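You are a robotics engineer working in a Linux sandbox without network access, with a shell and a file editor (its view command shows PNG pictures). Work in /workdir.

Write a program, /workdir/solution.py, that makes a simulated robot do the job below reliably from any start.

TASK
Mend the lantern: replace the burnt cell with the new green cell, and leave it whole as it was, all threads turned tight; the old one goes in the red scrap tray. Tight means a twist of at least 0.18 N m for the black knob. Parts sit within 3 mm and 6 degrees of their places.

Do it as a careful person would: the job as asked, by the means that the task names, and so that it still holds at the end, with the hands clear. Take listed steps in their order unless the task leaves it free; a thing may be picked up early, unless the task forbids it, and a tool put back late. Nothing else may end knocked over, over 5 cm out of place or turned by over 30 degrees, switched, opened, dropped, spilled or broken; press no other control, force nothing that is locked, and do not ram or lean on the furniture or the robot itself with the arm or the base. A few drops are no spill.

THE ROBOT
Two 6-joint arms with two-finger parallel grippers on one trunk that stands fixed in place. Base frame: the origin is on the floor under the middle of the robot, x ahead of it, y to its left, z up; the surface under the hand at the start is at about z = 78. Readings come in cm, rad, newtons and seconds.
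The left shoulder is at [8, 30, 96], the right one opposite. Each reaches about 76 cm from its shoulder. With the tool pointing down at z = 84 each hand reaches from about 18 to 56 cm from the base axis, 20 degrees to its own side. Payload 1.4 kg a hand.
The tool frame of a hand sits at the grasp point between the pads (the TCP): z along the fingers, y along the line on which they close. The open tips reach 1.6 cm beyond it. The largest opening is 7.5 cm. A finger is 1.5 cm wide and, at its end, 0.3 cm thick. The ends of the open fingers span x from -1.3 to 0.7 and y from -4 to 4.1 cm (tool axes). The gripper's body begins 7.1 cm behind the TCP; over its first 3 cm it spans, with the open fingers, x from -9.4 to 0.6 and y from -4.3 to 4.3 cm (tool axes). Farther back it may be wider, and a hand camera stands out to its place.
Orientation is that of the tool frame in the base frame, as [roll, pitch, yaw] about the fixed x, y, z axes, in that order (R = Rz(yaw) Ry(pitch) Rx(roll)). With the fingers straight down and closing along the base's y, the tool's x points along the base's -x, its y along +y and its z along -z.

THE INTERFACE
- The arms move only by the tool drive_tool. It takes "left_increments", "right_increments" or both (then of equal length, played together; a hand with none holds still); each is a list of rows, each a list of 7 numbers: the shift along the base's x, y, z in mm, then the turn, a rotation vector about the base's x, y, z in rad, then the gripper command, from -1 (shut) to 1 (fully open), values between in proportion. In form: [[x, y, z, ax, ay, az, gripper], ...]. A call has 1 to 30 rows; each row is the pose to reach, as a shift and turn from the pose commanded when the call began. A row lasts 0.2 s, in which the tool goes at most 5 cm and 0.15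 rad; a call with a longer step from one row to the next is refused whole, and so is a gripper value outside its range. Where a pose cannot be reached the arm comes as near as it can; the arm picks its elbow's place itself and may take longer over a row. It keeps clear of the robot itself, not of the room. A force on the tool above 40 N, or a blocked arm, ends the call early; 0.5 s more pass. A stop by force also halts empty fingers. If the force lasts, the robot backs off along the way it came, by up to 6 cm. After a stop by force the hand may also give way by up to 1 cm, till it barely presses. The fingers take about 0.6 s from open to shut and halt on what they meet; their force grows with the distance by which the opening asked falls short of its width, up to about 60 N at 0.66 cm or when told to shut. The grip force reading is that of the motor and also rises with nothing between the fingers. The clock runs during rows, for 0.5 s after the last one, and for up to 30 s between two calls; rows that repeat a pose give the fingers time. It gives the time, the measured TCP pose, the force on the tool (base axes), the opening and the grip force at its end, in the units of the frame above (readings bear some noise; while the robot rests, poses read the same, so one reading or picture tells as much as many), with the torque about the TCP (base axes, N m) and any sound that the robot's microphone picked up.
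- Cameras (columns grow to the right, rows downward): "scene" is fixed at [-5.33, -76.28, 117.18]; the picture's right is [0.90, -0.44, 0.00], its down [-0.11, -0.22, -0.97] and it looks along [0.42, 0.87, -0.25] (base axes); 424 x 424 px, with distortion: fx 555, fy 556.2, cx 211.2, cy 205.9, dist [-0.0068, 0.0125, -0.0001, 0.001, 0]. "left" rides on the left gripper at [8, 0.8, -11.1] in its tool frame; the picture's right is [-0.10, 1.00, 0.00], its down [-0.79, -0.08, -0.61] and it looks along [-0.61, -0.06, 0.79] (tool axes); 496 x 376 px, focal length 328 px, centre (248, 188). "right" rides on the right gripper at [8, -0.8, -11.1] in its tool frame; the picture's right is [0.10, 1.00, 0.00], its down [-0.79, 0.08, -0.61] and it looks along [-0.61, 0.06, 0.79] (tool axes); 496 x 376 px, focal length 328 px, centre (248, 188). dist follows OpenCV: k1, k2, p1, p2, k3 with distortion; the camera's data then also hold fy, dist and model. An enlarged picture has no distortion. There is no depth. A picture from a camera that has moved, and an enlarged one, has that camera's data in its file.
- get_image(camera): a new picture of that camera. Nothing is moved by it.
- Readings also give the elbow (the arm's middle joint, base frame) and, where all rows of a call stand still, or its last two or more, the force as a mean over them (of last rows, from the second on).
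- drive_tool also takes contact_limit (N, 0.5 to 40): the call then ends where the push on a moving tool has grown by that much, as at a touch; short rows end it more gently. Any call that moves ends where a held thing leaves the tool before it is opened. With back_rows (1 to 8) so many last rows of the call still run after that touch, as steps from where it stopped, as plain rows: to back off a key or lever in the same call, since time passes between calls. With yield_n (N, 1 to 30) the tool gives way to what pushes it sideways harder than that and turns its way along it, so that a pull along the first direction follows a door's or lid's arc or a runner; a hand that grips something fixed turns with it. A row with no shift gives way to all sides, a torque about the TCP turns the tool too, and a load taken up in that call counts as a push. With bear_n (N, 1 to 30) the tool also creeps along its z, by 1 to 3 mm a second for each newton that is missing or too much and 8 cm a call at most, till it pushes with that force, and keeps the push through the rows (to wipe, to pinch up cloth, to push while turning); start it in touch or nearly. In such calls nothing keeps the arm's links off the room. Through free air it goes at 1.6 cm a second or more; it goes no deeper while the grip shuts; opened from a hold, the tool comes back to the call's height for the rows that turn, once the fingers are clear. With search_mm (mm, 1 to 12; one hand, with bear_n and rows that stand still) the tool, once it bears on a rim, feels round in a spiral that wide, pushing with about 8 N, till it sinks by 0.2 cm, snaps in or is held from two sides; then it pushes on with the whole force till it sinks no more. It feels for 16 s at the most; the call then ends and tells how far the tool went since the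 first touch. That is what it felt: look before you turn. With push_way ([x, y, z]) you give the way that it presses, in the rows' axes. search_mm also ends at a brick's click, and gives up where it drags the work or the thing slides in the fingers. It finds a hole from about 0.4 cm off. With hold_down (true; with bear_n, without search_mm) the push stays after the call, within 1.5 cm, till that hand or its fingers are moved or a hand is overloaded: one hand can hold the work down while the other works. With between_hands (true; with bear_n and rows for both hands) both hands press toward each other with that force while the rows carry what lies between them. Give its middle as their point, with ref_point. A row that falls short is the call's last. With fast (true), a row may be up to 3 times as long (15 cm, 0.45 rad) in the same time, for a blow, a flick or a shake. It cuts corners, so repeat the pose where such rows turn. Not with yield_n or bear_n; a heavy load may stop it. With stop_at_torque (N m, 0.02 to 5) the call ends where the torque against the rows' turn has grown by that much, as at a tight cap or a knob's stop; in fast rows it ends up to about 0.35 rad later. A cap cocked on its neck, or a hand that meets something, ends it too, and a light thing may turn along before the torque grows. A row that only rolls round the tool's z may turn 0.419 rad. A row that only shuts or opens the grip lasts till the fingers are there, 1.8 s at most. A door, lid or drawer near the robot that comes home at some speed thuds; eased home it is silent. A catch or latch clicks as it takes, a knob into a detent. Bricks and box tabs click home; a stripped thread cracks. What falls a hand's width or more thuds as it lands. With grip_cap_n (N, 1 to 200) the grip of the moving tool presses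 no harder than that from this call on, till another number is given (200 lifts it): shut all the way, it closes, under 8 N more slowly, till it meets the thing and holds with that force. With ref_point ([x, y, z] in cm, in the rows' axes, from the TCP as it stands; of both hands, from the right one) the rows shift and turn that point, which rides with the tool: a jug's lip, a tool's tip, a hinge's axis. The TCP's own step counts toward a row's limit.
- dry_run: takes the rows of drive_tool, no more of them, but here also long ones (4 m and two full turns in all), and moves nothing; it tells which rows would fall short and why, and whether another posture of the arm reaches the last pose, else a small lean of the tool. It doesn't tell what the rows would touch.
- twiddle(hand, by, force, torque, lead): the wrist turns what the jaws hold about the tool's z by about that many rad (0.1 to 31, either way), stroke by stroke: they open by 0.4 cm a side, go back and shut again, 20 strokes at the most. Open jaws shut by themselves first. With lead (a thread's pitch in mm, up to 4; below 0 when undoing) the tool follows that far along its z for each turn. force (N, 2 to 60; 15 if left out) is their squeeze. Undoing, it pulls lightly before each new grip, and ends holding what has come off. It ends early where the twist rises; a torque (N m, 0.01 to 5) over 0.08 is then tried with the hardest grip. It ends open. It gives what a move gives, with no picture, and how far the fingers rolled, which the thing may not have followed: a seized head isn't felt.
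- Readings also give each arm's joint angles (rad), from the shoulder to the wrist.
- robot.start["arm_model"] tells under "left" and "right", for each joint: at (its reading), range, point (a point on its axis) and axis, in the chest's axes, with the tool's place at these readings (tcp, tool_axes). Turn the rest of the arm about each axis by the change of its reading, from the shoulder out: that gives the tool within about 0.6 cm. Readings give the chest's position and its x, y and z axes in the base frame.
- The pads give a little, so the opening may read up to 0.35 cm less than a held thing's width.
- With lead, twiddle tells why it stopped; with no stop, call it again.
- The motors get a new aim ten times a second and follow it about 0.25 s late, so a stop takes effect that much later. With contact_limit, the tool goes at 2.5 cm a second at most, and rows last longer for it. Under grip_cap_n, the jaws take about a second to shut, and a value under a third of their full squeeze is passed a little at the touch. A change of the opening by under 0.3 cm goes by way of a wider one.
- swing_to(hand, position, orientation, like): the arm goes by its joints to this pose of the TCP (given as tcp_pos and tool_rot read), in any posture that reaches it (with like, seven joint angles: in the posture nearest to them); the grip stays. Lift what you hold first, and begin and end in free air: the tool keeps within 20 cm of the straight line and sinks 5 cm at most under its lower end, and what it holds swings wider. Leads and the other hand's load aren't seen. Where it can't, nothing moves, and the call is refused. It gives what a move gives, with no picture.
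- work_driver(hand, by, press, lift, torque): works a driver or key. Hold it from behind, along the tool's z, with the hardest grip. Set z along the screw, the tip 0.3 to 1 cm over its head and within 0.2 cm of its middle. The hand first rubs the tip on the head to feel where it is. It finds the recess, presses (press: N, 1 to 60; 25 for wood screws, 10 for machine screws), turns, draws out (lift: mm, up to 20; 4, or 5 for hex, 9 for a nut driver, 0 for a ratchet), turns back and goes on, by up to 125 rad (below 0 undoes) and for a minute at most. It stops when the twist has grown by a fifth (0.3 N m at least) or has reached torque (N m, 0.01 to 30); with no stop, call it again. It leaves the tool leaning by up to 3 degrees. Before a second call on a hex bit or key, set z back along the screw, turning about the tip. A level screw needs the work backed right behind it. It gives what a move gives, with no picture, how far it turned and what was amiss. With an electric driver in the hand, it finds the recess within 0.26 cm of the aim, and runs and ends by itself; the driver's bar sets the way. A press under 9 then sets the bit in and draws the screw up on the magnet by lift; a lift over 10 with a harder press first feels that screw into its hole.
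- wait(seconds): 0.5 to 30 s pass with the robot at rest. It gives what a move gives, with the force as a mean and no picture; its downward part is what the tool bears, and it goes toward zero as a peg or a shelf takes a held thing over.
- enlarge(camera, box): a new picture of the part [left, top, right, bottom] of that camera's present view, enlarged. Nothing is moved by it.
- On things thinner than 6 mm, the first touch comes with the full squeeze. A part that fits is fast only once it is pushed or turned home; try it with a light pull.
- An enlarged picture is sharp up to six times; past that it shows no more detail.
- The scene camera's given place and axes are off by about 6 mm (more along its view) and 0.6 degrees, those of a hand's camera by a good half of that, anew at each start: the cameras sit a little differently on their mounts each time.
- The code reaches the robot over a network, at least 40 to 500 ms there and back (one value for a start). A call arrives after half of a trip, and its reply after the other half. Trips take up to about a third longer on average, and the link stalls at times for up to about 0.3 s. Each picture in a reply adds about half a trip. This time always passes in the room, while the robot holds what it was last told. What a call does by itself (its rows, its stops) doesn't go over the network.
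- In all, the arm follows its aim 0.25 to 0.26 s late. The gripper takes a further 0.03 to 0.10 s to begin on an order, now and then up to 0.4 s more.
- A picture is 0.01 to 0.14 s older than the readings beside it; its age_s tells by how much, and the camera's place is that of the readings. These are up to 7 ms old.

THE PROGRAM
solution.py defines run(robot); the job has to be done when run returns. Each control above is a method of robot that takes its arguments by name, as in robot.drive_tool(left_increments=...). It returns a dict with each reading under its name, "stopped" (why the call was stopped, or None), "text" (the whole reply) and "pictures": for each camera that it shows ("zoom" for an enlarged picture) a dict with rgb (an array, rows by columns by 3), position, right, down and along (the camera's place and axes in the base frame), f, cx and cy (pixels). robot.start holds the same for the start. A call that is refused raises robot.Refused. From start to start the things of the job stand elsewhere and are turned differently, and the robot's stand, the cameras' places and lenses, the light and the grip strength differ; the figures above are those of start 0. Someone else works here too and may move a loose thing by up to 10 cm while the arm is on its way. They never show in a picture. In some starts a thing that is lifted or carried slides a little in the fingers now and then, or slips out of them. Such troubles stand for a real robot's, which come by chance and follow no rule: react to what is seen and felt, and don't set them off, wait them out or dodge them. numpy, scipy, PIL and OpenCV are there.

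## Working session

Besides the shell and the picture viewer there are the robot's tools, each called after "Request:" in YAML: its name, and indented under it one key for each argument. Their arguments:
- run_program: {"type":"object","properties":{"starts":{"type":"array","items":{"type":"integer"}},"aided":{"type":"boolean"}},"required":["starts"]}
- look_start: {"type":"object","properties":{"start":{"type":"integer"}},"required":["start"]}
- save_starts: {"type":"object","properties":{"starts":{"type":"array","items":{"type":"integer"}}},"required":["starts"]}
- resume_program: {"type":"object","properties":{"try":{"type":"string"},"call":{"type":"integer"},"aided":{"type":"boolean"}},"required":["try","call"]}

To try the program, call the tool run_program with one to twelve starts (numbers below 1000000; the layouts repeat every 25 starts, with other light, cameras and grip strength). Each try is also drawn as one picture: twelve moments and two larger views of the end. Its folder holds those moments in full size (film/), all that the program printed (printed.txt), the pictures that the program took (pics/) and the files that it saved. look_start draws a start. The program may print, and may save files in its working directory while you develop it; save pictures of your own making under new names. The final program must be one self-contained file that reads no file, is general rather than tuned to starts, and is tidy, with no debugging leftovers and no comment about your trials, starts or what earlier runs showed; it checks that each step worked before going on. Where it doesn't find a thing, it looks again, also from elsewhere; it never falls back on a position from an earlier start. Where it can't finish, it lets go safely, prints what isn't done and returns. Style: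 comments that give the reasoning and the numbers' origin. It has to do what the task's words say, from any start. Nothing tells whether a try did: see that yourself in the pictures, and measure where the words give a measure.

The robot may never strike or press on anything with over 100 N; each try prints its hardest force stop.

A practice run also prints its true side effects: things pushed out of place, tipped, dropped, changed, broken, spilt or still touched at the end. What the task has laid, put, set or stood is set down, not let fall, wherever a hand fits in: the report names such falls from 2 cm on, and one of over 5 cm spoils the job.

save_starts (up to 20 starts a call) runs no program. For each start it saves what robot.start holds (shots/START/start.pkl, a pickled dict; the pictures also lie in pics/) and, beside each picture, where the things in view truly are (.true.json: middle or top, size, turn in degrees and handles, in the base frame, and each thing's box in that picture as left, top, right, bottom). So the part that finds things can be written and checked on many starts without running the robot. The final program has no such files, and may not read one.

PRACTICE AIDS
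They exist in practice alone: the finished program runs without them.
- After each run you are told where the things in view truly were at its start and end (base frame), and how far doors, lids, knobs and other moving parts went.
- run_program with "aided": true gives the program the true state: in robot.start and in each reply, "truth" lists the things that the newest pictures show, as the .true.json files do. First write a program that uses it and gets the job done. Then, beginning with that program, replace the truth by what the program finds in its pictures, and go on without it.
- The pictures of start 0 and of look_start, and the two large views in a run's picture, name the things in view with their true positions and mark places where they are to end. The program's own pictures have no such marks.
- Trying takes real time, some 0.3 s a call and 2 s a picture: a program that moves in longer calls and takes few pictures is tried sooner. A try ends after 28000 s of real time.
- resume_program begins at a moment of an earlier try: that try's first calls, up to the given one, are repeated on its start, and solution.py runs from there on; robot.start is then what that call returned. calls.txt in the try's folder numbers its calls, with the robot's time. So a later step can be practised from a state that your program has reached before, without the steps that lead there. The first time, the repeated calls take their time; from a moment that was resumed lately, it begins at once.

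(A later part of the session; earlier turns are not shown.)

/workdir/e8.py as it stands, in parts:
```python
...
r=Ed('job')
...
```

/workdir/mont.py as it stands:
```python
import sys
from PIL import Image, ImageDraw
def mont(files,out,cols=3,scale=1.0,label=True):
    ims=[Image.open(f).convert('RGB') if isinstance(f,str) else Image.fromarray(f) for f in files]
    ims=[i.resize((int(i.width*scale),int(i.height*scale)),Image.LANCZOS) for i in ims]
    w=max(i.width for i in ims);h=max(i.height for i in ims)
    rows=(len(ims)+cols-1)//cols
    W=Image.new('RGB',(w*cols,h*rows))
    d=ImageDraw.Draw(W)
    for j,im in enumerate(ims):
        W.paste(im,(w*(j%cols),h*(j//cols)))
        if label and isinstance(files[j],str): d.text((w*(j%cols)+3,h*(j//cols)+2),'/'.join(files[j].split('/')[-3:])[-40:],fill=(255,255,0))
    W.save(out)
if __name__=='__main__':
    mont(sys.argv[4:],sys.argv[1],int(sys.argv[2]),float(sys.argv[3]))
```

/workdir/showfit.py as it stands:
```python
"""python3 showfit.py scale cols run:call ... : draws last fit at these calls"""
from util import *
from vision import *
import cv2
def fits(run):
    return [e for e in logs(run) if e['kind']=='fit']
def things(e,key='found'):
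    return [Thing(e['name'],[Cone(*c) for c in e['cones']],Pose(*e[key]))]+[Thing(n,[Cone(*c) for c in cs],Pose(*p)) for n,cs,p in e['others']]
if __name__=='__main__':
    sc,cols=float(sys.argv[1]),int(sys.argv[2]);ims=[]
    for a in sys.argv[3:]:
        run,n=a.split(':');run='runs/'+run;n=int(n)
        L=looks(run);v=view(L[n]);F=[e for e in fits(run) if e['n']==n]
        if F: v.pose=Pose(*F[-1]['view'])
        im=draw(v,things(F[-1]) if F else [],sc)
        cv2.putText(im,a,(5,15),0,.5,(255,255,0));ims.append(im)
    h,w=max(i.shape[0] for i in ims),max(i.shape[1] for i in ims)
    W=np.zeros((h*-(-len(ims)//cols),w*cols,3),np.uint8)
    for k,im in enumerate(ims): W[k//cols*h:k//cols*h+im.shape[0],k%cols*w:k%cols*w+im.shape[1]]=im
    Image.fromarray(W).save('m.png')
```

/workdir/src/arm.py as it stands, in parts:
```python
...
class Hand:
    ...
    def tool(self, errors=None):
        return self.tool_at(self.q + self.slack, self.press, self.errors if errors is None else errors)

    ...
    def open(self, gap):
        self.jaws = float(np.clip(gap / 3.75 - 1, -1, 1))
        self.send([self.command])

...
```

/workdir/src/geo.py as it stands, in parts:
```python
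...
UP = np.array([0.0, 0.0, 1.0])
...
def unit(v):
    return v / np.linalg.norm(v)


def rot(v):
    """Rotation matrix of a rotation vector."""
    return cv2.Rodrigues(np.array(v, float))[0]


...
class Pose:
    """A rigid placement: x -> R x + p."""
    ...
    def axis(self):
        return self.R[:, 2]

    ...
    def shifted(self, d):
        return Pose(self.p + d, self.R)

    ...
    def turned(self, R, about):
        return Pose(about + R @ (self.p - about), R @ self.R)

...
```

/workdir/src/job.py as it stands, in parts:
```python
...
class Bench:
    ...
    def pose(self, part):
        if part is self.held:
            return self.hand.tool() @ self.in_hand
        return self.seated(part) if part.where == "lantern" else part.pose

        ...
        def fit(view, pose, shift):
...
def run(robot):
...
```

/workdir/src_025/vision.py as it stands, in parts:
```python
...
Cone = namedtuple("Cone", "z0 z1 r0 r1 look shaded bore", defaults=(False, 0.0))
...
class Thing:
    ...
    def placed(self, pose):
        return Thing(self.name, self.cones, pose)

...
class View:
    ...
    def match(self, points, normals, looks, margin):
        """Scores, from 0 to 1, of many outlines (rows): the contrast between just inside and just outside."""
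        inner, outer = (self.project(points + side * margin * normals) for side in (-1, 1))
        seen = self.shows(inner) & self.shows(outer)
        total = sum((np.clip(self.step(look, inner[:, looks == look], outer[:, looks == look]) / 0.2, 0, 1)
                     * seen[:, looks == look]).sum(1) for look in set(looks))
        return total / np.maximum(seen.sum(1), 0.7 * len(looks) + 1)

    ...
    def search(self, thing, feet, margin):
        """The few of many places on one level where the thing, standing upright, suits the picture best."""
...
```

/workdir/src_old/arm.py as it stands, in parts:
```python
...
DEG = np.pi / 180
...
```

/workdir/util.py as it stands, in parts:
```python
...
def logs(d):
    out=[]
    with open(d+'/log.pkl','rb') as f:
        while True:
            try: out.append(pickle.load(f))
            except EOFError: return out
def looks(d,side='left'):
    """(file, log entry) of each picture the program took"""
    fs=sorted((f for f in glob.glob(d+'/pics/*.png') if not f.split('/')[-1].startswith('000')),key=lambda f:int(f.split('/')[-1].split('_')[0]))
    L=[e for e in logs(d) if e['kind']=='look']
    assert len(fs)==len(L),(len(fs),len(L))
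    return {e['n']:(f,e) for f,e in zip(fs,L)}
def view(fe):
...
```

View /workdir/m.png

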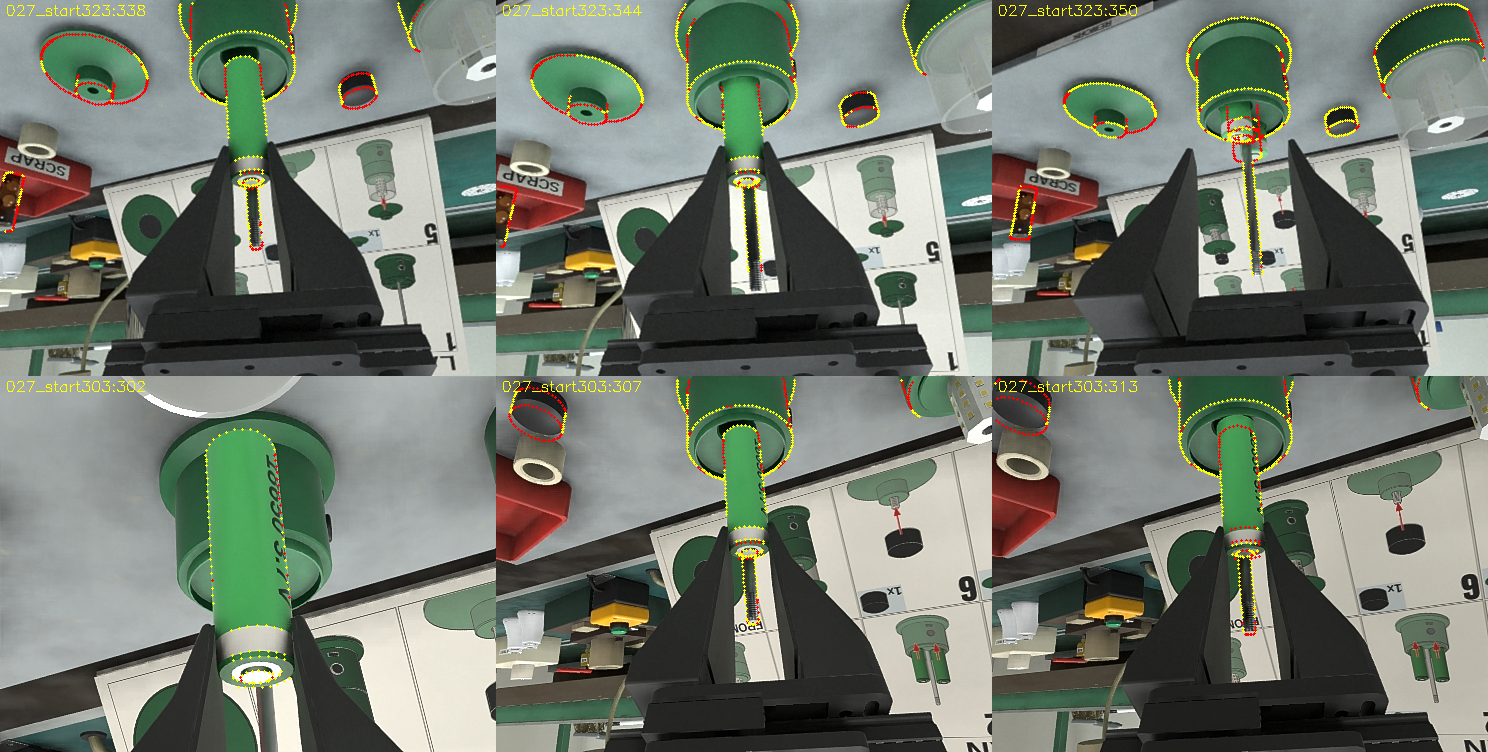

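```bash
cd /workdir && for k in 301 303 307 312 316 309; do echo == $k; awk '/INJECT drop light tower/{on=1;n=0} on&&n<75{print;n++}' runs/027_start$k/notes.txt | grep -E "INJECT|^  > (take|lift|park|set_down|let_go|insert|find_p)|^   = |seat_miss|TROUBLE" | sed -E 's/= (rel|held).*\|\|/=/; s/(gc|bc|H|K|tray) [-0-9. ]+y[-0-9]+( t[0-9]+)?( \|)? ?//g; s/ y-?[0-9]+//g' | cut -c1-100 | head -12 | tr '\n' ';' | sed 's/  */ /g'; echo; done; grep -h "line_up new cell" runs/02[4-7]*/notes.txt | awk '{print $NF}' | sort | uniq -c
```

```text
== 301
 %% INJECT drop light tower near 2.2 flagged; ## TROUBLE injected: the held thing left the tool; > take_stock 0; = T 43.6 24.7 86.9 | G 43.7 24.7 88.5 | B 43.6 24.7 86.2; = T 43.6 24.7 86.9 | G 43.7 24.7 88.5 | B 43.6 24.7 86.2; < seat_miss -0.05073571312702807 light tower rise 2245; = T 43.6 24.7 86.9 | G 43.7 24.7 88.5 | B 43.6 24.7 86.2; > take light tower 0 30; = T 43.6 24.7 86.9 | G 43.7 24.7 88.5 | B 43.6 24.7 86.2; = T 43.6 24.7 86.9 | G 43.7 24.7 88.5 | B 43.6 24.7 86.2; > lift; ## TROUBLE the light tower has left the fingers;
== 303
 %% INJECT drop light tower near 2.1 unflagged; ## TROUBLE the light tower has left the fingers; > take_stock 0; = T 38.2 20 86.9 | G 28.9 23.2 80.9 t180 | B 38.2 20 86.2; = T 38.2 20 86.9 | G 28.9 23.2 80.9 t180 | B 38.2 20 86.2; < seat_miss -0.15401837157975518 light tower rise 2279; = T 38.2 20 86.9 | G 28.9 23.2 80.9 t180 | B 38.2 20 86.2; > take light tower 0 30; = T 38.2 20 86.9 | G 28.9 23.2 80.9 t180 | B 38.2 20 86.2 | ; = T 38.2 20 86.9 | G 28.9 23.2 80.9 t180 | B 38.2 20 86.2 | ; > lift; = T 34.3 21.2 98 | G 28.9 23.2 80.9 t180 | B 38.2 20 86.2;
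== 307
 %% INJECT drop light tower near 3.1 unflagged; ## TROUBLE the light tower has left the fingers; > take_stock 0; = T 42.9 24.8 86.9 | G 37.6 25.4 81.7 t98 | B 43 24.8 86.2; = T 42.9 24.8 86.9 | G 37.6 25.4 81.7 t98 | B 43 24.8 86.2; < seat_miss -0.1972377118876265 light tower rise 2239; = T 42.9 24.8 86.9 | G 37.6 25.4 81.7 t98 | B 43 24.8 86.2; > take light tower 0 30; = T 42.9 24.8 86.9 | G 37.6 25.4 81.7 t98 | B 43 24.8 86.2 | ; = T 42.9 24.8 86.9 | G 37.6 25.4 81.7 t98 | B 43 24.8 86.2 | ; > lift; = T 38.8 25.7 98.1 t1 | G 37.6 25.4 81.7 t98 | B 43 24.8 86.2;
== 312
 %% INJECT drop light tower near 2.6 unflagged; ## TROUBLE the light tower has left the fingers; > take_stock 0; = T 43.5 25 86.9 | G 34 26.5 80.9 t180 | B 43.5 25 86.2; = T 43.5 25 86.9 | G 34 26.5 80.9 t180 | B 43.5 25 86.2; < seat_miss -0.11303530598451328 light tower rise 2235; = T 43.5 25 86.9 | G 34 26.5 80.9 t180 | B 43.5 25 86.2; > take light tower 0 30; = T 43.5 25 86.9 | G 34 26.5 80.9 t180 | B 43.5 25 86.2; = T 43.5 25 86.9 | G 34 26.5 80.9 t180 | B 43.5 25 86.2; > lift; = T 39.3 25.6 98.2 | G 34 26.5 80.9 t180 | B 43.5 25 86.2;
== 316
 %% INJECT drop light tower near 2.5 unflagged; ## TROUBLE the light tower has left the fingers; > take_stock 0; = T 37.3 10.9 86.9 | G 28 16.1 80.4 t169 | B 37.3 10.9 86.2 | ; = T 37.3 10.9 86.9 | G 28 16.1 80.4 t169 | B 37.3 10.9 86.2 | ; < seat_miss -0.12537303994570248 light tower rise 2276; = T 37.3 10.9 86.9 | G 28 16.1 80.4 t169 | B 37.3 10.9 86.2 | ; > take light tower 0 30; = T 37.3 10.9 86.9 | G 28 16.1 80.4 t169 | B 37.3 10.9 86.2 | ; = T 37.3 10.9 86.9 | G 28 16.1 80.4 t169 | B 37.3 10.9 86.2 | ; > lift; = T 33.7 13 98.2 | G 28 16.1 80.4 t169 | B 37.3 10.9 86.2 | ;
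== 309
 %% INJECT drop light tower near 2.0 flagged; ## TROUBLE injected: the held thing left the tool; > take_stock 0; = T 41.6 26.6 86.9 | G 41.6 26.6 88.5 | B 41.7 26.6 86.2; = T 41.6 26.6 86.9 | G 41.6 26.6 88.5 | B 41.7 26.6 86.2; < seat_miss -0.1965259414121503 light tower rise 2236; = T 41.6 26.6 86.9 | G 41.6 26.6 88.5 | B 41.7 26.6 86.2; > take light tower 0 30; = T 41.6 26.6 86.9 | G 41.6 26.6 88.5 | B 41.7 26.6 86.2; = T 41.6 26.6 86.9 | G 41.6 26.6 88.5 | B 41.7 26.6 86.2; > lift; = T 37.5 27 98 | G 37.5 27 99.6 | B 41.7 26.6 86.2;
      3 -0.2
      2 -0.4
     40 0
      5 0.2
      2 0.4
```

```bash
cd /workdir && awk '/INJECT drop light tower/{on=1;n=0} on&&n<62{print;n++}' runs/027_start301/notes.txt | tail -n +28 | head -22 | sed -E 's/(gc|bc|H|K|tray) [-0-9. ]+y[-0-9]+( t[0-9]+)?( \|)? ?//g' | cut -c1-150; echo; grep -l -E "!!.*(left|slip|dropp)" runs/0{1,2}*/notes.txt | while read f; do grep -H -B3 -A1 -E "!!.*(left|slip|dropp)" $f | grep -E "!!|shut|mv" | sed 's/runs.//; s/.notes.txt//' | cut -c1-190 | tail -2; done | head -40
```

```text
    fit 235 lantern sp 0.3 share 0.91 foot [43.76 24.54  0.12] tilt [-0.3  0.1] moved [-0.09 -0.07  0.12]
   = rel  head 12 || T 43.6 24.7 86.9 y-83 | G 43.7 24.7 88.5 y-84 | B 43.6 24.7 86.2 y-84
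      mv 236 t 459.2 tip [43.17 24.66  6.02] err [-0.2   0.02  0.01] [0.1 0.4 0.2] P 0 F [-4.  2. -1.] Tz 0.06 gap 7.5
      mv 237 t 460.6 tip [43.32 24.56  6.06] err [-0.05 -0.05  0.04] [-0.1  0.1 -0.3] P 0 F [-1.  0.  0.] Tz 0.05 gap 7.5
    shut 20 5.94 16.6
  > lift
      mv 239 t 463.9 tip [43.32 24.62  6.74] err [-0.01  0.03 -0.09] [0.1 0.2 0. ] P 0 F [-0. -0. -4.] Tz 0.0 gap 5.94
      mv 240 t 467.7 tip [43.19 24.67 17.27] err [-0.14  0.06 -0.06] [ 0.2  0.3 -0. ] P 0 F [ 0.  0. -3.] Tz 0.05 gap 5.32
      mv 241 t 469.9 tip [39.5  25.21 17.59] err [0.12 0.04 0.25] [ 0.1 -0.2 -0. ] P 0 F [ 4. -1.  2.] Tz 0.04 gap 5.32
 ## TROUBLE the light tower has left the fingers
  > free_hand
      mv 244 t 474.6 tip [34.52 25.97 21.75] err [-0.05 -0.02  0.16] [-0.1 -0.4  0. ] P 0 F [ 0. -1. -3.] Tz -0.01 gap 7.5
  > take_stock 15
      mv 245 t 477.1 tip [32.14 24.18 14.2 ] err [-0.18  0.05 -0.22] [-0.1  0.6 -0.2] P 0 F [0. 0. 2.] Tz -0.07 gap 7.5
    fit 246 lantern sp 1.0 share 0.88 foot [43.94 24.55  0.21] tilt [-0.1  0. ] moved [ 0.19 -0.    0.21]
   = rel  head 12 || T 43.6 24.7 86.9 y-85 | G 41.2 14 81.9 y87 t76 | B 43.6 24.7 86.2 y-84
  < see_button True  rise 2245
    fit 247 lantern sp 0.6 share 0.87 foot [43.99 24.52  0.1 ] tilt [-0.  0.] moved [0.06 0.   0.1 ]
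   = rel  head 12 || T 43.6 24.7 86.9 y-85 | G 41.2 14 81.9 y87 t76 | B 43.6 24.7 86.2 y-84
    fit 247 light tower sp 0.07 share 0.95 foot [44.   24.52  4.86] tilt [-0.1  0. ] moved [ 0.   -0.   -0.04]
  < seat_miss -0.04275070576742035 light tower rise 2245
      mv 248 t 480.5 tip [32.91 27.05 14.53] err [ 0.01 -0.03  0.12] [-0.1 -0.2  0.2] P 0 F [-0. -1. -3.] Tz 0.05 gap 7.5

016_start10:   !! 408 stopped in row 5 (left hand): the torque grew by the amount asked; the commanded pose is now the measured one ['stopped in row 5 (left hand): the torque grew by the amo
016_start10-      mv 408 t 792.1 tip [42.65 26.1  14.09] err [ 0.48 -0.1  -0.39] [ -0.5  -0.3 148.7] P 18 F [-2.  1.  2.] Tz -0.09 gap 2.69
017_start30-      mv 634 t 1265.1 tip [41.99  4.56 12.52] err [-0.47 -0.33 -1.48] [-0.6  1.7 -0.1] P 27 F [ 5. -6. 20.] Tz 0.1 gap 2.66
017_start30:   !! 635 stopped in row 5 (left hand): the arm was blocked; the commanded pose is now the measured one ['stops so far: 1', 'stopped in row 5 (left hand): the arm was blocked; th
017_start32-      mv 163 t 319.5 tip [42.79 24.38 13.44] err [ 0.15  0.   -0.11] [-0.  -0.2  0. ] P 0 F [ 0. -1. -4.] Tz -0.03 gap 2.3
017_start32:   !! 164 stopped in row 8 (left hand): the held thing left the tool; the commanded pose is now the measured one ['stopped in row 8 (left hand): the held thing left the tool; the
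017_start34-      mv 140 t 290.6 tip [49.12 14.98 14.25] err [-0.01  0.11 -0.21] [0.5 0.4 0. ] P 0 F [ 8. -3.  2.] Tz -0.04 gap 2.72
017_start34:   !! 141 None ["left hand out of reach, approached as far as the arm can: row 1 (row 1: the arm can't take that pose from this posture; short by 0.0 cm and 0.052 rad)"]
018_start69-      mv 204 t 394.9 tip [37.76 13.22  6.73] err [-0.06 -0.   -0.25] [ 0.2  0.3 -0. ] P 0 F [-1. -0. -4.] Tz 0.01 gap 5.95
018_start69:   !! 205 stopped in row 12 (left hand): the held thing left the tool; the commanded pose is now the measured one ['stopped in row 12 (left hand): the held thing left the tool; t
019_start81:   !! 250 stopped in row 11 (left hand): the held thing left the tool; the commanded pose is now the measured one ['stopped in row 11 (left hand): the held thing left the tool; t
019_start81:   !! 251 stopped in row 1 (left hand): the held thing left the tool; the commanded pose is now the measured one ['stopped in row 1 (left hand): the held thing left the tool; the
019_start89-      mv 261 t 462.1 tip [37.13 21.15  6.55] err [ 0.07  0.   -0.14] [-0.1 -0.3  0. ] P 0 F [ 0. -1. -3.] Tz -0.03 gap 1.71
019_start89:   !! 262 stopped in row 10 (left hand): the held thing left the tool; the commanded pose is now the measured one ['stopped in row 10 (left hand): the held thing left the tool; t
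021_start130:   !! 580 None ["left hand out of reach, approached as far as the arm can: row 1 (row 1: the arm would meet the robot's body; short by 1.2 cm and 0.017 rad)"]
021_start130:   !! 583 None ["left hand out of reach, approached as far as the arm can: row 1 (row 1: the arm would meet the robot's body; short by 1.1 cm and 0.017 rad)"]
021_start134:   !! 513 None ["left hand out of reach, approached as far as the arm can: row 1 (row 1: the arm would meet the robot's body; short by 1.2 cm and 0.017 rad)"]
021_start134:   !! 516 None ["left hand out of reach, approached as far as the arm can: row 1 (row 1: the arm would meet the robot's body; short by 1.2 cm and 0.0 rad)"]
021_start142-    shut 20 1.75 16.5
021_start142:   !! 254 stopped in row 9 (left hand): the held thing left the tool; the commanded pose is now the measured one ['stopped in row 9 (left hand): the held thing left the tool; th
022_start125-      mv 641 t 1076.3 tip [12.43 22.07 14.04] err [-0.02 -0.04  0.05] [-0.  -0.1 -0. ] P 0 F [-0. -4.  2.] Tz 0.06 gap 7.46
022_start125:   !! 643 None ["left hand out of reach, approached as far as the arm can: row 2 (row 2: the arm would meet the robot's body; short by 0.6 cm and 0.035 rad)"]
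027_start300:   !! 327 stopped in row 9 (left hand): the held thing left the tool; the commanded pose is now the measured one ['stopped in row 9 (left hand): the held thing left the tool; th
027_start316-    shut 20 5.92 17.3
027_start316:   !! 397 stopped in row 11 (left hand): the held thing left the tool; the commanded pose is now the measured one ['stopped in row 11 (left hand): the held thing left the tool; 
```

```bash
cd /workdir && f(){ echo "== $1"; grep -A14 -m1 -E "^   !! $2 " runs/$1/notes.txt | grep -v "fit " | sed -E 's/(gc|bc|H|K|tray) [-0-9. ]+y[-0-9]+( t[0-9]+)?( \|)? ?//g; s/err \[.*\] Tz//; s/stopped in.*/STOP/' | cut -c1-110 | head -8; }; f 018_start69 205; f 019_start81 250; f 027_start300 327; f 027_start316 397; grep -h -B0 "gap 5\.[2-5]" runs/0{18,19,2}*/notes.txt | grep -v "gap 5.[45]" | wc -l;  grep -l -E "gap 5\.3[0-5]" runs/0{18,19,2}*/notes.txt | tr '\n' ' '; cat slips.py | head -30
```

```text
== 018_start69
   !! 205 STOP
 ## TROUBLE the arm was stopped: STOP
  > free_hand
      mv 208 t 402.4 tip [33.5  15.51 19.58]  0.03 gap 7.49
      mv 209 t 403.9 tip [30.89 16.87 22.21]  -0.04 gap 7.49
  < find_command
  > take_stock
      mv 212 t 409.3 tip [27.83 19.47 14.22]  0.08 gap 7.49
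== 019_start81
   !! 250 STOP
 ## TROUBLE the arm was stopped: STOP
  > free_hand
   !! 251 STOP
 ## TROUBLE the arm was stopped: STOP
  > free_hand
      mv 254 t 542.6 tip [43.8  19.1  13.41]  0.03 gap 7.5
      mv 255 t 544.4 tip [41.04 19.91 16.82]  0.0 gap 7.5
== 027_start300
   !! 327 STOP
 ## TROUBLE the arm was stopped: STOP
  > free_hand
      mv 330 t 590.0 tip [33.06 21.62 21.03]  0.05 gap 7.44
      mv 331 t 592.5 tip [29.08 24.52 24.37]  0.08 gap 7.44
  < find_command
  > take_stock 0
      mv 334 t 598.1 tip [30.33 19.98 14.01]  -0.06 gap 7.44
== 027_start316
   !! 397 STOP
 ## TROUBLE the arm was stopped: STOP
  > free_hand
      mv 400 t 714.4 tip [36.97 21.18  9.08]  0.01 gap 7.51
      mv 401 t 716.9 tip [32.43 22.41 13.21]  0.02 gap 7.51
  < find_command
  > take_stock 15
      mv 404 t 722.6 tip [24.89 14.46 13.93]  -0.04 gap 7.51
5601
runs/018_start54/notes.txt runs/018_start55/notes.txt runs/018_start57/notes.txt runs/018_start63/notes.txt runs/018_start65/notes.txt runs/018_start66/notes.txt runs/018_start71/notes.txt runs/019_start97/notes.txt runs/021_start125/notes.txt runs/021_start130/notes.txt runs/021_start135/notes.txt runs/021_start139/notes.txt runs/021_start140/notes.txt runs/021_start144/notes.txt runs/023_start125/notes.txt runs/024_start152/notes.txt runs/024_start154/notes.txt runs/024_start159/notes.txt runs/024_start168/notes.txt runs/024_start170/notes.txt runs/025_start176/notes.txt runs/025_start188/notes.txt runs/025_start191/notes.txt runs/027_start301/notes.txt runs/027_start303/notes.txt runs/027_start307/notes.txt runs/027_start309/notes.txt runs/027_start312/notes.txt runs/027_start318/notes.txt """slides in the fingers (true part pose against the tool) and moves of things not held"""
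from util import *
from vision import *
import re
for run in sorted(glob.glob('runs/'+sys.argv[1]+'_*')):
    out=[];last=None;name=None
    for l in open(run+'/notes.txt'):
        if l.startswith('  > take '): name=l.split()[2];last=None
        if 'let_go' in l or 'release' in l: last=None
        m=re.match(r'\s+= held \[(.*?)\] pitch (\S+)',l)
        if m:
            p=np.array(m[1].split(),float);a=float(m[2])
            if (last is not None and np.linalg.norm(p-last[0])>.22) or abs(a)>2.5: out.append(f"{name} d{np.linalg.norm(p-last[0]) if last else 0:.2f} p{a:.0f}")
            last=(p,a)
        if 'left the tool' in l and 'TROUBLE' in l: out.append(f'{name} LEFT')
    pos={}
    for e in logs(run):
        if e['kind']!='look':continue
        for t in e['truth'] or []:
            if t['name'] in('red scrap tray','lantern leaflet','grey rework board') and 'centre' in t:
                c=np.array(t['centre'])
                if t['name'] in pos and np.linalg.norm(c-pos[t['name']])>.7: out.append(f"MOVED {t['name']} {c-pos[t['name']]} @{e['n']}")
                pos[t['name']]=c
    print(run[5:],'; '.join(out))
```

```bash
cd /workdir && f(){ echo "== $1"; grep -B8 -A24 -m1 -E "^   !! $2 " runs/$1/notes.txt | grep -E "^   = |> take " | sed -E 's/= (rel|held).*\|\|/=/; s/(gc|bc|H|K|tray) [-0-9. ]+y[-0-9]+( t[0-9]+)?( \|)? ?//g' | cut -c1-130 | head -3; grep -E "^ *$2[ :.]" runs/$1/calls.txt | cut -c1-200; }; f 018_start69 205; f 019_start81 250; f 027_start300 327; f 027_start316 397; ls runs/027_start300 runs/027_start300/pics | head -20; grep -m1 -E "^   !! 327 " runs/027_start300/notes.txt
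```

```text
== 018_start69
   = T 38.6 13.6 86.9 y-84 | G 38.6 13.6 88.5 y-84 | B 38.6 13.6 86.2 y-84 | 
   = T 38.6 13.6 86.9 y-84 | G 38.6 13.6 88.5 y-84 | B 38.6 13.6 86.2 y-84 | 
   = T 38.6 13.6 86.9 y-77 | G 38.6 13.6 88.5 y-77 | B 38.6 13.6 86.2 y-84 | 
205 397.8 s drive_tool
== 019_start81
   = T 45.2 38.1 82.1 y-65 | G 45.2 38.2 83.7 y-65 | B 42.7 25.6 86.2 y172 | 
   = T 45.2 38.1 82.1 y-65 | G 45.2 38.2 83.7 y-65 | B 42.7 25.6 86.2 y172 | 
   = T 45.2 38.1 82.1 y-65 | G 45.2 38.2 83.7 y-65 | B 42.7 25.6 86.2 y172
250 536.2 s drive_tool
== 027_start300
   = T 43.2 27.8 85.8 y-61 t1 | G 43.2 27.9 87.4 y-61 t1 | B 43.6 15 86.2 y-92
   = T 42.4 24.4 82.1 y-73 | G 42.4 24.4 83.7 y-75 | B 43.6 15 86.2 y-92
   = T 42.4 24.4 82.1 y-73 | G 42.4 24.4 83.7 y-75 | B 43.6 15 86.2 y-92
327 584.9 s drive_tool
== 027_start316
   = T 46.5 19.5 82.1 y-67 | G 28 16.1 80.4 y-154 t169 | B 37.8 10.7 86.2 y-98 | 
   = T 46.5 19.5 82.1 y-67 | G 28 16.1 80.4 y-154 t169 | B 37.8 10.7 86.2 y-98 | 
   = T 44.6 19.8 82.1 y-68 | G 28 16.1 80.4 y-154 t169 | B 37.8 10.7 86.2 y-98 | 
397 709.6 s drive_tool
runs/027_start300:
calls.txt
cp_0.pkl
cp_1.pkl
cp_10.pkl
cp_11.pkl
cp_12.pkl
cp_13.pkl
cp_14.pkl
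cp_2.pkl
cp_3.pkl
cp_4.pkl
cp_5.pkl
cp_6.pkl
cp_7.pkl
cp_8.pkl
cp_9.pkl
film
film.png
log.pkl
   !! 327 stopped in row 9 (left hand): the held thing left the tool; the commanded pose is now the measured one ['stopped in row 9 (left hand): the held thing left the tool; the commanded pose is now the measured one']
```

```bash
cd /workdir && cat > t32.py <<'E'
import glob,re,collections,numpy as np
S=collections.defaultdict(list);O=collections.defaultdict(list)
for f in sorted(glob.glob('runs/02[1-7]*/notes.txt')):
    last=None;prev=None;rows=collections.defaultdict(list)
    for l in open(f):
        m=re.match(r'\s+shut (\d+) (\S+) (\S+)',l)
        if m:
            F,g,gf=map(float,m.groups());S[(F,round(g*2)/2)].append((g,gf));prev=g;last='shut'
        m=re.search(r'gap (\S+)$',l)
        if m:
            g=float(m[1])
            if prev is not None and abs(g-prev)>.3 and 4<g<5.9: O[('up' if g>prev else 'down',min((4.3,4.9,5.3,5.5),key=lambda x:abs(x-g)) if g<5.1 else 5.4)].append(g)
            prev=g
for k,v in sorted(S.items()):
    v=np.array(v)
    if len(v)>5: print(k,len(v),np.percentile(v[:,0],[0,5,50,95,100]).round(2),np.percentile(v[:,1],[0,50,100]))
for k,v in sorted(O.items()): print(k,len(v),np.percentile(v,[0,5,50,95,100]).round(2))
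E
python3 t32.py
```

```text
(4.0, 2.0) 30 [1.95 1.96 1.98 2.02 2.04] [ 3.4   6.65 22.9 ]
(4.0, 5.5) 64 [5.3  5.31 5.35 5.37 5.46] [ 2.9  6.1 20.7]
(15.0, 0.0) 12 [0.   0.   0.   0.07 0.09] [ 0.1  7.6 15. ]
(15.0, 2.5) 109 [2.27 2.27 2.3  2.33 2.34] [ 9.5 14.5 16.9]
(20.0, 0.0) 6 [0.   0.   0.   0.16 0.2 ] [ 0.    1.15 43.8 ]
(20.0, 1.5) 92 [1.7  1.7  1.73 1.74 1.74] [15.4  16.55 20.8 ]
(20.0, 2.0) 17 [1.75 1.75 1.75 1.79 1.81] [15.4 16.2 20. ]
(20.0, 5.5) 7 [5.3  5.3  5.31 5.32 5.32] [15.5 16.5 17.9]
(20.0, 6.0) 107 [5.89 5.91 5.92 5.95 5.96] [15.3 17.3 20.1]
(25.0, 2.5) 53 [2.67 2.69 2.7  2.73 2.74] [20.2 21.8 26.2]
(40.0, 0.5) 94 [0.49 0.5  0.52 0.54 0.55] [31.6  36.35 52.5 ]
(40.0, 2.5) 1182 [2.65 2.66 2.69 2.71 2.73] [29.5 35.4 39.7]
(60.0, 2.5) 128 [2.64 2.65 2.67 2.7  2.71] [49.6 55.3 60.7]
('down', 4.3) 66 [4.25 4.25 4.32 4.36 4.49]
('down', 4.9) 115 [4.8  4.85 4.89 4.99 5.09]
('down', 5.4) 126 [5.1  5.31 5.5  5.69 5.77]
('up', 4.3) 99 [4.25 4.29 4.32 4.35 4.36]
('up', 4.9) 97 [4.86 4.88 4.9  4.93 4.94]
('up', 5.4) 1544 [5.24 5.3  5.48 5.51 5.55]
```

```bash
cd /workdir && cat > t33.py <<'E'
import glob,re
n=0
for f in sorted(glob.glob('runs/02[1-7]*/notes.txt')):
    G=[];
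    for l in open(f):
        m=re.search(r'gap (\S+)$',l)
        if m: G.append(float(m[1]))
        elif l.startswith('    shut'): G.append(-1)
    for i in range(1,len(G)-4):
        if G[i-1]>7 and 5.58<G[i]<5.85 and n<14: print(f[5:17],G[i-1:i+5]);n+=1
E
python3 t33.py; grep -h -B2 -A2 "gap 4.49$" runs/02[1-7]*/notes.txt | cut -c1-40,100-170 | head
```

```text
021_start138 [7.5, 5.77, 5.47, 5.47, -1, 0.53]
021_start144 [7.51, 5.71, 5.48, 5.48, -1, 0.52]
024_start152 [7.51, 5.71, 5.58, 5.58, 5.58, -1]
025_start178 [7.51, 5.7, 5.51, 5.51, 5.51, 5.51]
025_start188 [7.5, 5.62, 5.5, 5.5, 5.5, 5.5]
025_start197 [7.49, 5.7, 5.55, 5.55, 5.55, 5.55]
027_start303 [7.5, 5.67, 5.97, 5.49, 5.49, 5.49]
027_start313 [7.5, 5.7, 5.52, 5.52, 5.52, -1]
027_start320 [7.49, 5.66, 5.5, 5.5, 5.5, -1]
  < way_in (0, 30) new cell [50.62 -9.66
  > take new cell 0 30
      mv 411 t 795.2 tip [46.58 -5.99  80.] Tz 0.07 gap 4.49
    fit 412 new cell sp 1.0 share 0.96 f8  0.13]
   = rel  head -103 || gc 39.8 22.6 82.5.9 11.1 79.9 y-100 | K 52.2 28.7 79.6 y-56 | bc 50.8 -9.4 82.4 y139 | t
      mv 413 t 798.7 tip [49.34 -9.39  6. -1.] Tz 0.02 gap 4.49
    fit 414 new cell sp 0.3 share 0.92 f  ]
   = rel  head -103 || gc 39.8 22.6 82.5.9 11.1 79.9 y-100 | K 52.2 28.7 79.6 y-56 | bc 50.8 -9.4 82.4 y139 | t
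```

```bash
cd /workdir && grep -c "line_up new cell" runs/0{19,2}*/notes.txt | grep -v ":[01]$" | tr '\n' ' '; grep -c "line_up new cell" runs/0{19,2}*/notes.txt | grep -c ":1$"; cat util.py | head -50; awk '/^STEP 7/,/^STEP 8/' runs/027_start303/notes.txt | grep -E "see_wells|^  > (shift|take|set_d)|^   = " | sed -E 's/(T|G|H|K|tray) [-0-9. ]+y[-0-9]+( t[0-9]+)?( \|)? ?//g' | cut -c1-150 | tail -16; python3 showfit.py 1 3 027_start303:286 027_start303:317 027_start303:319
```

```text
runs/019_start85/notes.txt:2 runs/025_start197/notes.txt:2 runs/027_start303/notes.txt:11 runs/027_start316/notes.txt:2 runs/027_start323/notes.txt:7 53
import sys,json,glob,pickle,numpy as np
sys.path.insert(0,'/workdir/src')
from PIL import Image
from mont import mont
np.set_printoptions(precision=2,suppress=True,linewidth=200)
def load(f):
    p=json.load(open(f[:-4]+'.json'));p['rgb']=np.array(Image.open(f).convert('RGB'));return p
def logs(d):
    out=[]
    with open(d+'/log.pkl','rb') as f:
        while True:
            try: out.append(pickle.load(f))
            except EOFError: return out
def looks(d,side='left'):
    """(file, log entry) of each picture the program took"""
    fs=sorted((f for f in glob.glob(d+'/pics/*.png') if not f.split('/')[-1].startswith('000')),key=lambda f:int(f.split('/')[-1].split('_')[0]))
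    L=[e for e in logs(d) if e['kind']=='look']
    assert len(fs)==len(L),(len(fs),len(L))
    return {e['n']:(f,e) for f,e in zip(fs,L)}
def view(fe):
    import cv2
    from vision import View,Pose
    f,e=fe;v=View(load(f));v.pose=Pose(*e['pose']);tool=Pose(*e['tool']);g=e['r'][e['side']+'_finger_gap']/2
    for side in (-1, 1):
        o=np.array([(0.8, g - 0.15, 1.8), (-1, g - 0.15, 1.6), (0.8, g + 0.4, 1.8), (0.9, g - 0.2, -6), (0.9, g + 3.2, -6), (-9, g - 0.2, -6)])
        cv2.fillConvexPoly(v.covered, cv2.convexHull(v.project(tool(o*[1, side, 1])).round().astype(np.int32)), 1)
    cv2.fillConvexPoly(v.covered, cv2.convexHull(v.project(tool([(x, y, -6) for x in (0.9, -9.4) for y in (-7, 7)])).round().astype(np.int32)), 1)
    v.tool=tool;return v
def draw(v,things,scale=1,circles=()):
    import cv2
    im=cv2.resize(np.clip(v.rgb*1.2,0,255).astype(np.uint8),None,fx=scale,fy=scale,interpolation=cv2.INTER_CUBIC)
    for t in things:
        if not any(c.look for c in t.cones): continue
        lk,uv,ways,_=pix(v,t,[o for o in things if o is not t])
        if not len(uv): continue
        off,st=v.edges(uv,ways,lk,2.5)
        for u,g in zip(uv,(np.abs(off)<1.3)&(st>.07)): cv2.circle(im,tuple(((u+.5)*scale-.5).round().astype(int).tolist()),1,(255,255,0) if g else (255,0,0),-1)
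    for pose,r,z in circles:
        a=np.linspace(0,6.283,48)
        for u in v.project(pose(np.c_[r*np.cos(a),r*np.sin(a),0*a+z])): cv2.circle(im,tuple(((u+.5)*scale-.5).round().astype(int).tolist()),1,(255,0,255),-1)
    return im

def pix(v,t,others=()):
    p,n,lk=v.outline(t,others,True);w=(n@v.pose.R)[:,:2];f=np.linalg.norm(w,axis=1)
    return lk,v.project(p),w/f[:,None],v.f[0]/((p-v.pose.p)@v.pose.axis)/f
   = rel  head 3 || gc 41.2 13.2 82 y-117 | gc 38.1 21.4 82.5 y-85 | bc 38.4 18.5 82.5 y-85 | B 38.2 20 86.2 y-85
   = rel  head 3 || gc 41.2 13.2 82 y-117 | gc 38.1 21.4 82.5 y-85 | bc 38.4 18.5 82.5 y-85 | B 38.2 20 86.2 y-85
  < see_wells 268 rise 2279
  > shift_lantern -112.0 [37.88 19.49 78.84]
   = rel  head 3 || gc 41.2 13.2 82 y-117 | gc 38.1 21.4 82.5 y-85 | bc 38.4 18.5 82.5 y-85 | B 38.2 20 86.2 y-85
   = rel  head 3 || gc 41.2 13.2 82 y-117 | gc 38.1 21.4 82.5 y-85 | bc 38.4 18.5 82.5 y-85 | B 38.2 20 86.2 y-85
   = rel  head -109 || gc 41.2 13.2 82 y-117 | gc 39.9 19.6 82.5 y162 | bc 37.1 20.5 82.5 y162 | B 38.5 20 86.2 y162
   = rel  head -109 || gc 41.2 13.2 82 y-117 | gc 39.9 19.6 82.5 y162 | bc 37.1 20.5 82.5 y162 | B 38.5 20 86.2 y162
  < see_wells 268 rise 2279
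  > take burnt cell -2.6 30
   = rel  head -109 || gc 41.2 13.2 82 y-117 | gc 39.9 19.6 82.5 y162 | bc 37.1 20.5 82.5 y162 | B 38.5 20 86.2 y162
   = rel  head -109 || gc 41.2 13.2 82 y-117 | gc 39.9 19.6 82.5 y162 | bc 37.1 20.5 82.5 y162 | B 38.5 20 86.2 y162 | 
   = held [ 2.92 -0.01  6.35] pitch -0.6 || gc 41.2 13.2 82 y-117 | gc 39.9 19.6 82.5 y162 | bc 33.1 22 88.2 y162 t1 | B 38.5 20 86.2 y162
  > set_down [35.5 -5.  79.2] tray
   = held [ 2.88 -0.05  6.36] pitch -0.9 || gc 41.2 13.2 82 y-117 | bc 35.1 -3.2 86.9 y133 t1 | B 38.5 20 86.2 y162
```

View /workdir/m.png

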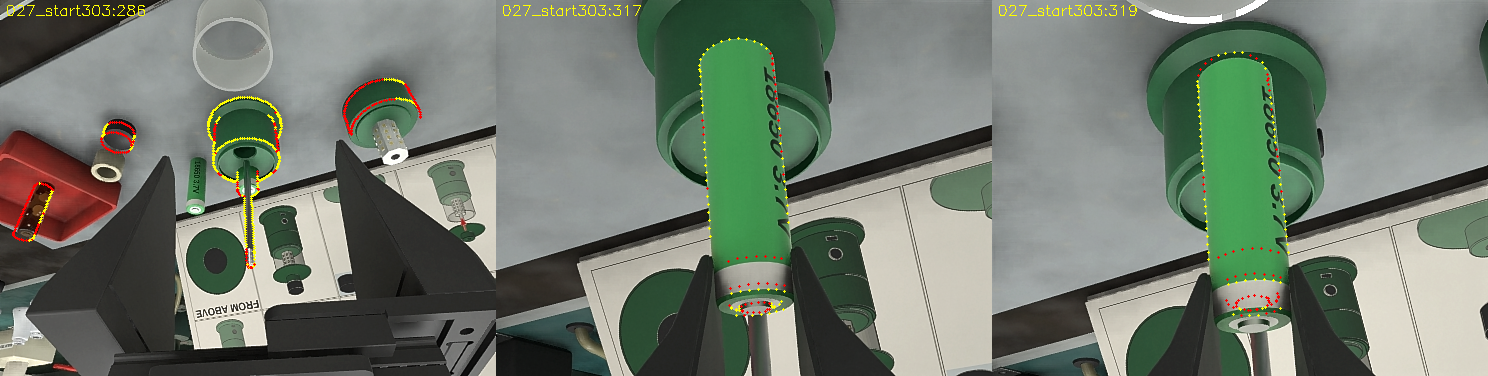

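```bash
cd /workdir && cat > t34.py <<'E'
from util import *
from arm import *
import time
from multiprocessing import Pool
SH={'new cell':'green cell','burnt cell':'burnt cell','hat':'lantern hat','knob':'black knob','light tower':'light tower'}
def one(run):
    L=looks(run);F=[e for e in logs(run) if e['kind']=='fit' and e['aside'] is not None];out=[]
    for near,wide in zip(F[::2],F[1::2]):
        v=view(L[near['n']]);v.pose=Pose(*near['view']);tool=v.tool
        th=Thing(near['name'],[Cone(*c) for c in near['cones']],Pose(*near['prior']));y=tool.R[:,1]
        res=[]
        if near['share']<.86:
          for sw,sl in product((-12,-6,0,6,12),(-.6,0,.6)):
            p=th.pose.turned(rot(y*sw*DEG),tool([0,0,1]));p=p.shifted(p.axis*sl)
            f,s=v.fit(th.placed(p),[],(.2,.07,.2,2.5,1.5),y);res.append((s,sw,sl,f))
          s,sw,sl,f=max(res,key=lambda r:r[0])
        else: s=0
        tr=[t for t in L[near['n']][1]['truth'] or [] if t['name']==SH[near['name']] and 'centre' in t]
        t=min(tr,key=lambda t:np.linalg.norm(np.array(t['centre'])-th.pose.p)) if tr else {}
        n=Pose(*near['found']);w=Pose(*wide['found']);a=unit(np.cross(y,UP))
        pit=lambda p:np.degrees(p.axis@a)
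        if s>near['share']+.06 or wide['share']>near['share']+.12 or t.get('tilt',0)>3:
            out.append(f"{run[5:]}:{near['n']} {near['name']} near {near['share']:.2f} p{pit(n):.1f} | wide {wide['share']:.2f} p{pit(w):.1f} d{(w.p-n.p)@a:.2f},{(w.p-n.p)[2]:.2f} | multi {s:.2f} "+(f"p{pit(f):.1f} d{(f.p-n.p)@a:.2f},{(f.p-n.p)[2]:.2f}" if s else '')+f" | true t{t.get('tilt',0)}")
        else: out.append((near['name'],near['share']))
    return out
if __name__=='__main__':
    R=sorted(glob.glob('runs/02[57]_*'))
    o=sum(Pool(2).map(one,R),[])
    print('\n'.join(x for x in o if isinstance(x,str)))
    for n in SH: print(n,np.percentile([x[1] for x in o if x[0]==n],[0,10,50,90]))
E
time python3 t34.py | cut -c1-150 | head -70
```

```text
025_start181:253 new cell near 0.62 p-0.7 | wide 0.65 p-0.9 d0.08,-0.03 | multi 0.72 p-7.8 d0.62,-0.49 | true t2
025_start182:236 burnt cell near 0.72 p0.1 | wide 0.75 p1.0 d0.03,-0.04 | multi 0.78 p-1.0 d0.27,-0.29 | true t1
025_start183:219 burnt cell near 0.70 p-0.1 | wide 0.83 p1.4 d0.06,-0.08 | multi 0.75 p0.6 d0.07,-0.08 | true t1
025_start185:264 new cell near 0.84 p1.8 | wide 0.81 p-1.5 d-0.11,0.16 | multi 0.91 p1.9 d0.00,-0.01 | true t1
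025_start187:336 hat near 0.76 p0.4 | wide 0.76 p0.4 d-0.00,0.00 | multi 0.82 p1.1 d-0.06,0.03 | true t0
025_start188:243 burnt cell near 0.69 p0.1 | wide 0.66 p-0.6 d0.00,0.02 | multi 0.76 p1.2 d0.09,-0.09 | true t2
025_start188:247 burnt cell near 0.72 p-0.5 | wide 0.82 p-2.8 d-0.09,0.13 | multi 0.79 p-5.2 d0.52,-0.47 | true t1
025_start192:244 burnt cell near 0.65 p-0.3 | wide 0.84 p1.9 d0.14,-0.14 | multi 0.70 p4.4 d-0.36,0.31 | true t1
025_start197:267 burnt cell near 0.68 p0.0 | wide 0.77 p-1.7 d0.00,0.02 | multi 0.81 p5.5 d-0.50,0.47 | true t1
025_start197:271 burnt cell near 0.79 p-0.5 | wide 0.86 p-3.4 d0.10,-0.07 | multi 0.86 p-1.4 d0.24,-0.26 | true t0
025_start197:289 new cell near 0.59 p1.2 | wide 0.59 p1.2 d-0.00,0.00 | multi 0.72 p2.6 d-0.32,0.35 | true t0
025_start197:302 new cell near 0.51 p-2.0 | wide 0.72 p1.3 d-0.55,0.02 | multi 0.78 p6.3 d-0.77,0.03 | true t5
027_start300:443 knob near 0.57 p-1.4 | wide 0.71 p-3.6 d0.19,-0.09 | multi 0.83 p-5.7 d0.47,-0.22 | true t1
027_start300:445 knob near 0.81 p0.7 | wide 0.90 p-0.0 d0.10,-0.05 | multi 0.98 p-0.8 d0.21,-0.12 | true t4
027_start303:317 new cell near 0.60 p-1.6 | wide 0.64 p3.3 d-0.59,0.48 | multi 0.70 p-1.6 d0.22,-0.22 | true t5
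027_start303:319 new cell near 0.68 p-0.2 | wide 0.68 p-1.2 d-0.21,0.06 | multi 0.68 p-0.2 d-0.00,-0.00 | true t6
027_start303:331 new cell near 0.66 p-0.3 | wide 0.74 p-2.4 d0.01,0.02 | multi 0.71 p6.4 d-0.68,0.57 | true t6
027_start303:333 new cell near 0.74 p-1.3 | wide 0.74 p-2.4 d-0.06,0.09 | multi 0.74 p-1.6 d-0.00,0.02 | true t7
027_start303:346 new cell near 0.75 p-0.8 | wide 0.79 p-1.5 d-0.05,0.07 | multi 0.74 p-1.0 d-0.00,0.01 | true t8
027_start303:348 new cell near 0.79 p-0.2 | wide 0.75 p-0.6 d-0.04,0.04 | multi 0.77 p-0.3 d-0.01,0.01 | true t8
027_start303:363 new cell near 0.73 p0.6 | wide 0.78 p0.1 d-0.10,0.10 | multi 0.74 p-0.1 d-0.11,0.12 | true t10
027_start303:365 new cell near 0.73 p0.1 | wide 0.75 p1.5 d-0.10,0.07 | multi 0.74 p0.1 d-0.00,0.00 | true t10
027_start303:378 new cell near 0.74 p-1.3 | wide 0.81 p-1.5 d-0.04,0.03 | multi 0.75 p0.0 d-0.07,0.05 | true t9
027_start303:381 new cell near 0.75 p-1.4 | wide 0.74 p-0.4 d-0.13,0.11 | multi 0.75 p-1.4 d0.00,-0.00 | true t8
027_start303:385 new cell near 0.76 p0.1 | wide 0.74 p1.4 d-0.12,0.10 | multi 0.76 p0.1 d-0.00,0.00 | true t10
027_start303:398 new cell near 0.73 p0.3 | wide 0.73 p1.5 d-0.12,0.09 | multi 0.74 p1.9 d-0.04,0.01 | true t11
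027_start303:400 new cell near 0.75 p0.7 | wide 0.73 p1.4 d-0.01,-0.02 | multi 0.74 p1.2 d0.00,-0.02 | true t10
027_start303:415 new cell near 0.60 p-2.4 | wide 0.71 p8.1 d-0.90,0.82 | multi 0.80 p9.9 d-1.07,0.95 | true t16
027_start303:417 new cell near 0.53 p-0.7 | wide 0.64 p0.5 d-0.15,-0.08 | multi 0.64 p0.6 d-0.19,-0.03 | true t18
027_start303:429 new cell near 0.50 p-0.5 | wide 0.56 p-1.8 d0.07,0.02 | multi 0.67 p10.6 d-1.01,0.92 | true t19
027_start303:431 new cell near 0.51 p-0.7 | wide 0.61 p-4.9 d0.25,-0.10 | multi 0.68 p10.3 d-1.02,0.92 | true t19
027_start303:446 new cell near 0.61 p-1.6 | wide 0.57 p1.0 d-0.37,0.18 | multi 0.62 p-6.5 d0.67,0.79 | true t24
027_start303:448 new cell near 0.65 p-0.2 | wide 0.61 p0.7 d-0.06,0.04 | multi 0.63 p0.5 d-0.03,0.01 | true t25
027_start303:465 new cell near 0.62 p3.1 | wide 0.63 p10.2 d-0.41,0.32 | multi 0.67 p9.4 d-0.46,0.38 | true t33
027_start303:469 new cell near 0.59 p-0.6 | wide 0.61 p7.8 d-0.45,0.37 | multi 0.60 p5.5 d-0.51,0.44 | true t30
027_start305:333 new cell near 0.68 p0.8 | wide 0.88 p-3.2 d-0.18,0.23 | multi 0.80 p1.1 d-0.21,0.21 | true t1
027_start309:290 burnt cell near 0.72 p-0.2 | wide 0.74 p1.7 d0.04,-0.06 | multi 0.81 p-4.0 d0.29,-0.00 | true t1
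027_start309:386 light tower near 0.35 p0.5 | wide 0.97 p0.3 d-0.00,-1.21 | multi 0.74 p2.6 d-0.07,-0.93 | true t0
027_start309:608 knob near 0.85 p-0.7 | wide 0.85 p-0.7 d0.00,-0.00 | multi 0.95 p-1.0 d0.02,-0.01 | true t1
027_start312:299 burnt cell near 0.71 p-0.4 | wide 0.71 p-1.0 d0.02,0.01 | multi 0.78 p1.5 d-0.39,0.40 | true t1
027_start313:277 burnt cell near 0.66 p-0.8 | wide 0.72 p-1.8 d-0.00,0.03 | multi 0.76 p4.2 d-0.38,0.33 | true t1
027_start316:337 new cell near 0.54 p-1.5 | wide 0.63 p3.8 d-0.77,0.09 | multi 0.79 p7.0 d-0.80,0.05 | true t6
027_start316:339 new cell near 0.54 p-0.4 | wide 0.67 p4.9 d-0.79,0.19 | multi 0.81 p8.2 d-0.81,0.14 | true t7
027_start318:459 light tower near 0.35 p2.0 | wide 1.00 p1.7 d-0.03,-1.12 | multi 0.73 p0.0 d0.01,-0.80 | true t1
027_start320:373 new cell near 0.26 p1.3 | wide 0.64 p6.4 d-1.19,0.68 | multi 0.52 p13.8 d-1.23,0.64 | true t0
027_start323:419 new cell near 0.36 p0.9 | wide 0.80 p0.2 d-0.82,0.93 | multi 0.70 p7.1 d-0.67,0.65 | true t0
027_start323:436 new cell near 0.42 p-1.3 | wide 0.50 p0.4 d-0.33,0.07 | multi 0.57 p4.2 d-0.53,-0.45 | true t0
027_start323:438 new cell near 0.43 p-0.3 | wide 0.48 p1.2 d-0.58,0.02 | multi 0.59 p6.7 d-0.62,-0.35 | true t0
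027_start323:453 new cell near 0.33 p-0.6 | wide 0.45 p4.1 d-0.76,0.43 | multi 0.51 p11.7 d-1.04,0.28 | true t0
027_start323:455 new cell near 0.41 p-0.1 | wide 0.26 p-4.7 d0.61,0.55 | multi 0.53 p6.1 d-0.59,0.03 | true t0
027_start323:473 new cell near 0.27 p1.0 | wide 0.35 p1.4 d-0.34,-0.06 | multi 0.56 p13.1 d-1.18,0.15 | true t0
027_start323:477 new cell near 0.36 p0.1 | wide 0.37 p-1.4 d-0.14,0.05 | multi 0.43 p13.1 d-0.98,0.94 | true t0
027_start323:499 new cell near 0.39 p0.5 | wide 0.49 p2.2 d-0.10,-0.10 | multi 0.48 p6.6 d-0.59,0.03 | true t0
027_start323:514 new cell near 0.33 p0.6 | wide 0.43 p0.4 d-0.32,0.07 | multi 0.41 p-0.6 d-0.03,-0.66 | true t0
027_start323:518 new cell near 0.21 p1.0 | wide 0.25 p-0.0 d0.14,-0.01 | multi 0.46 p-4.7 d0.56,-0.09 | true t0
027_start323:536 new cell near 0.17 p0.2 | wide 0.32 p0.2 d0.39,-0.17 | multi 0.49 p12.6 d-1.23,0.18 | true t0
027_start323:538 new cell near 0.30 p-0.2 | wide 0.46 p3.5 d-0.80,0.23 | multi 0.47 p-5.8 d0.57,-0.01 | true t0
new cell [0.35 0.69 0.83 0.97]
burnt cell [0.67 0.73 0.81 0.88]
hat [0.68 0.79 0.84 0.88]
knob [0.59 0.82 1.   1.  ]
light tower [0.73 0.87 1.   1.  ]
real	1m44.342s
user	2m54.509s
sys	0m0.842s
```

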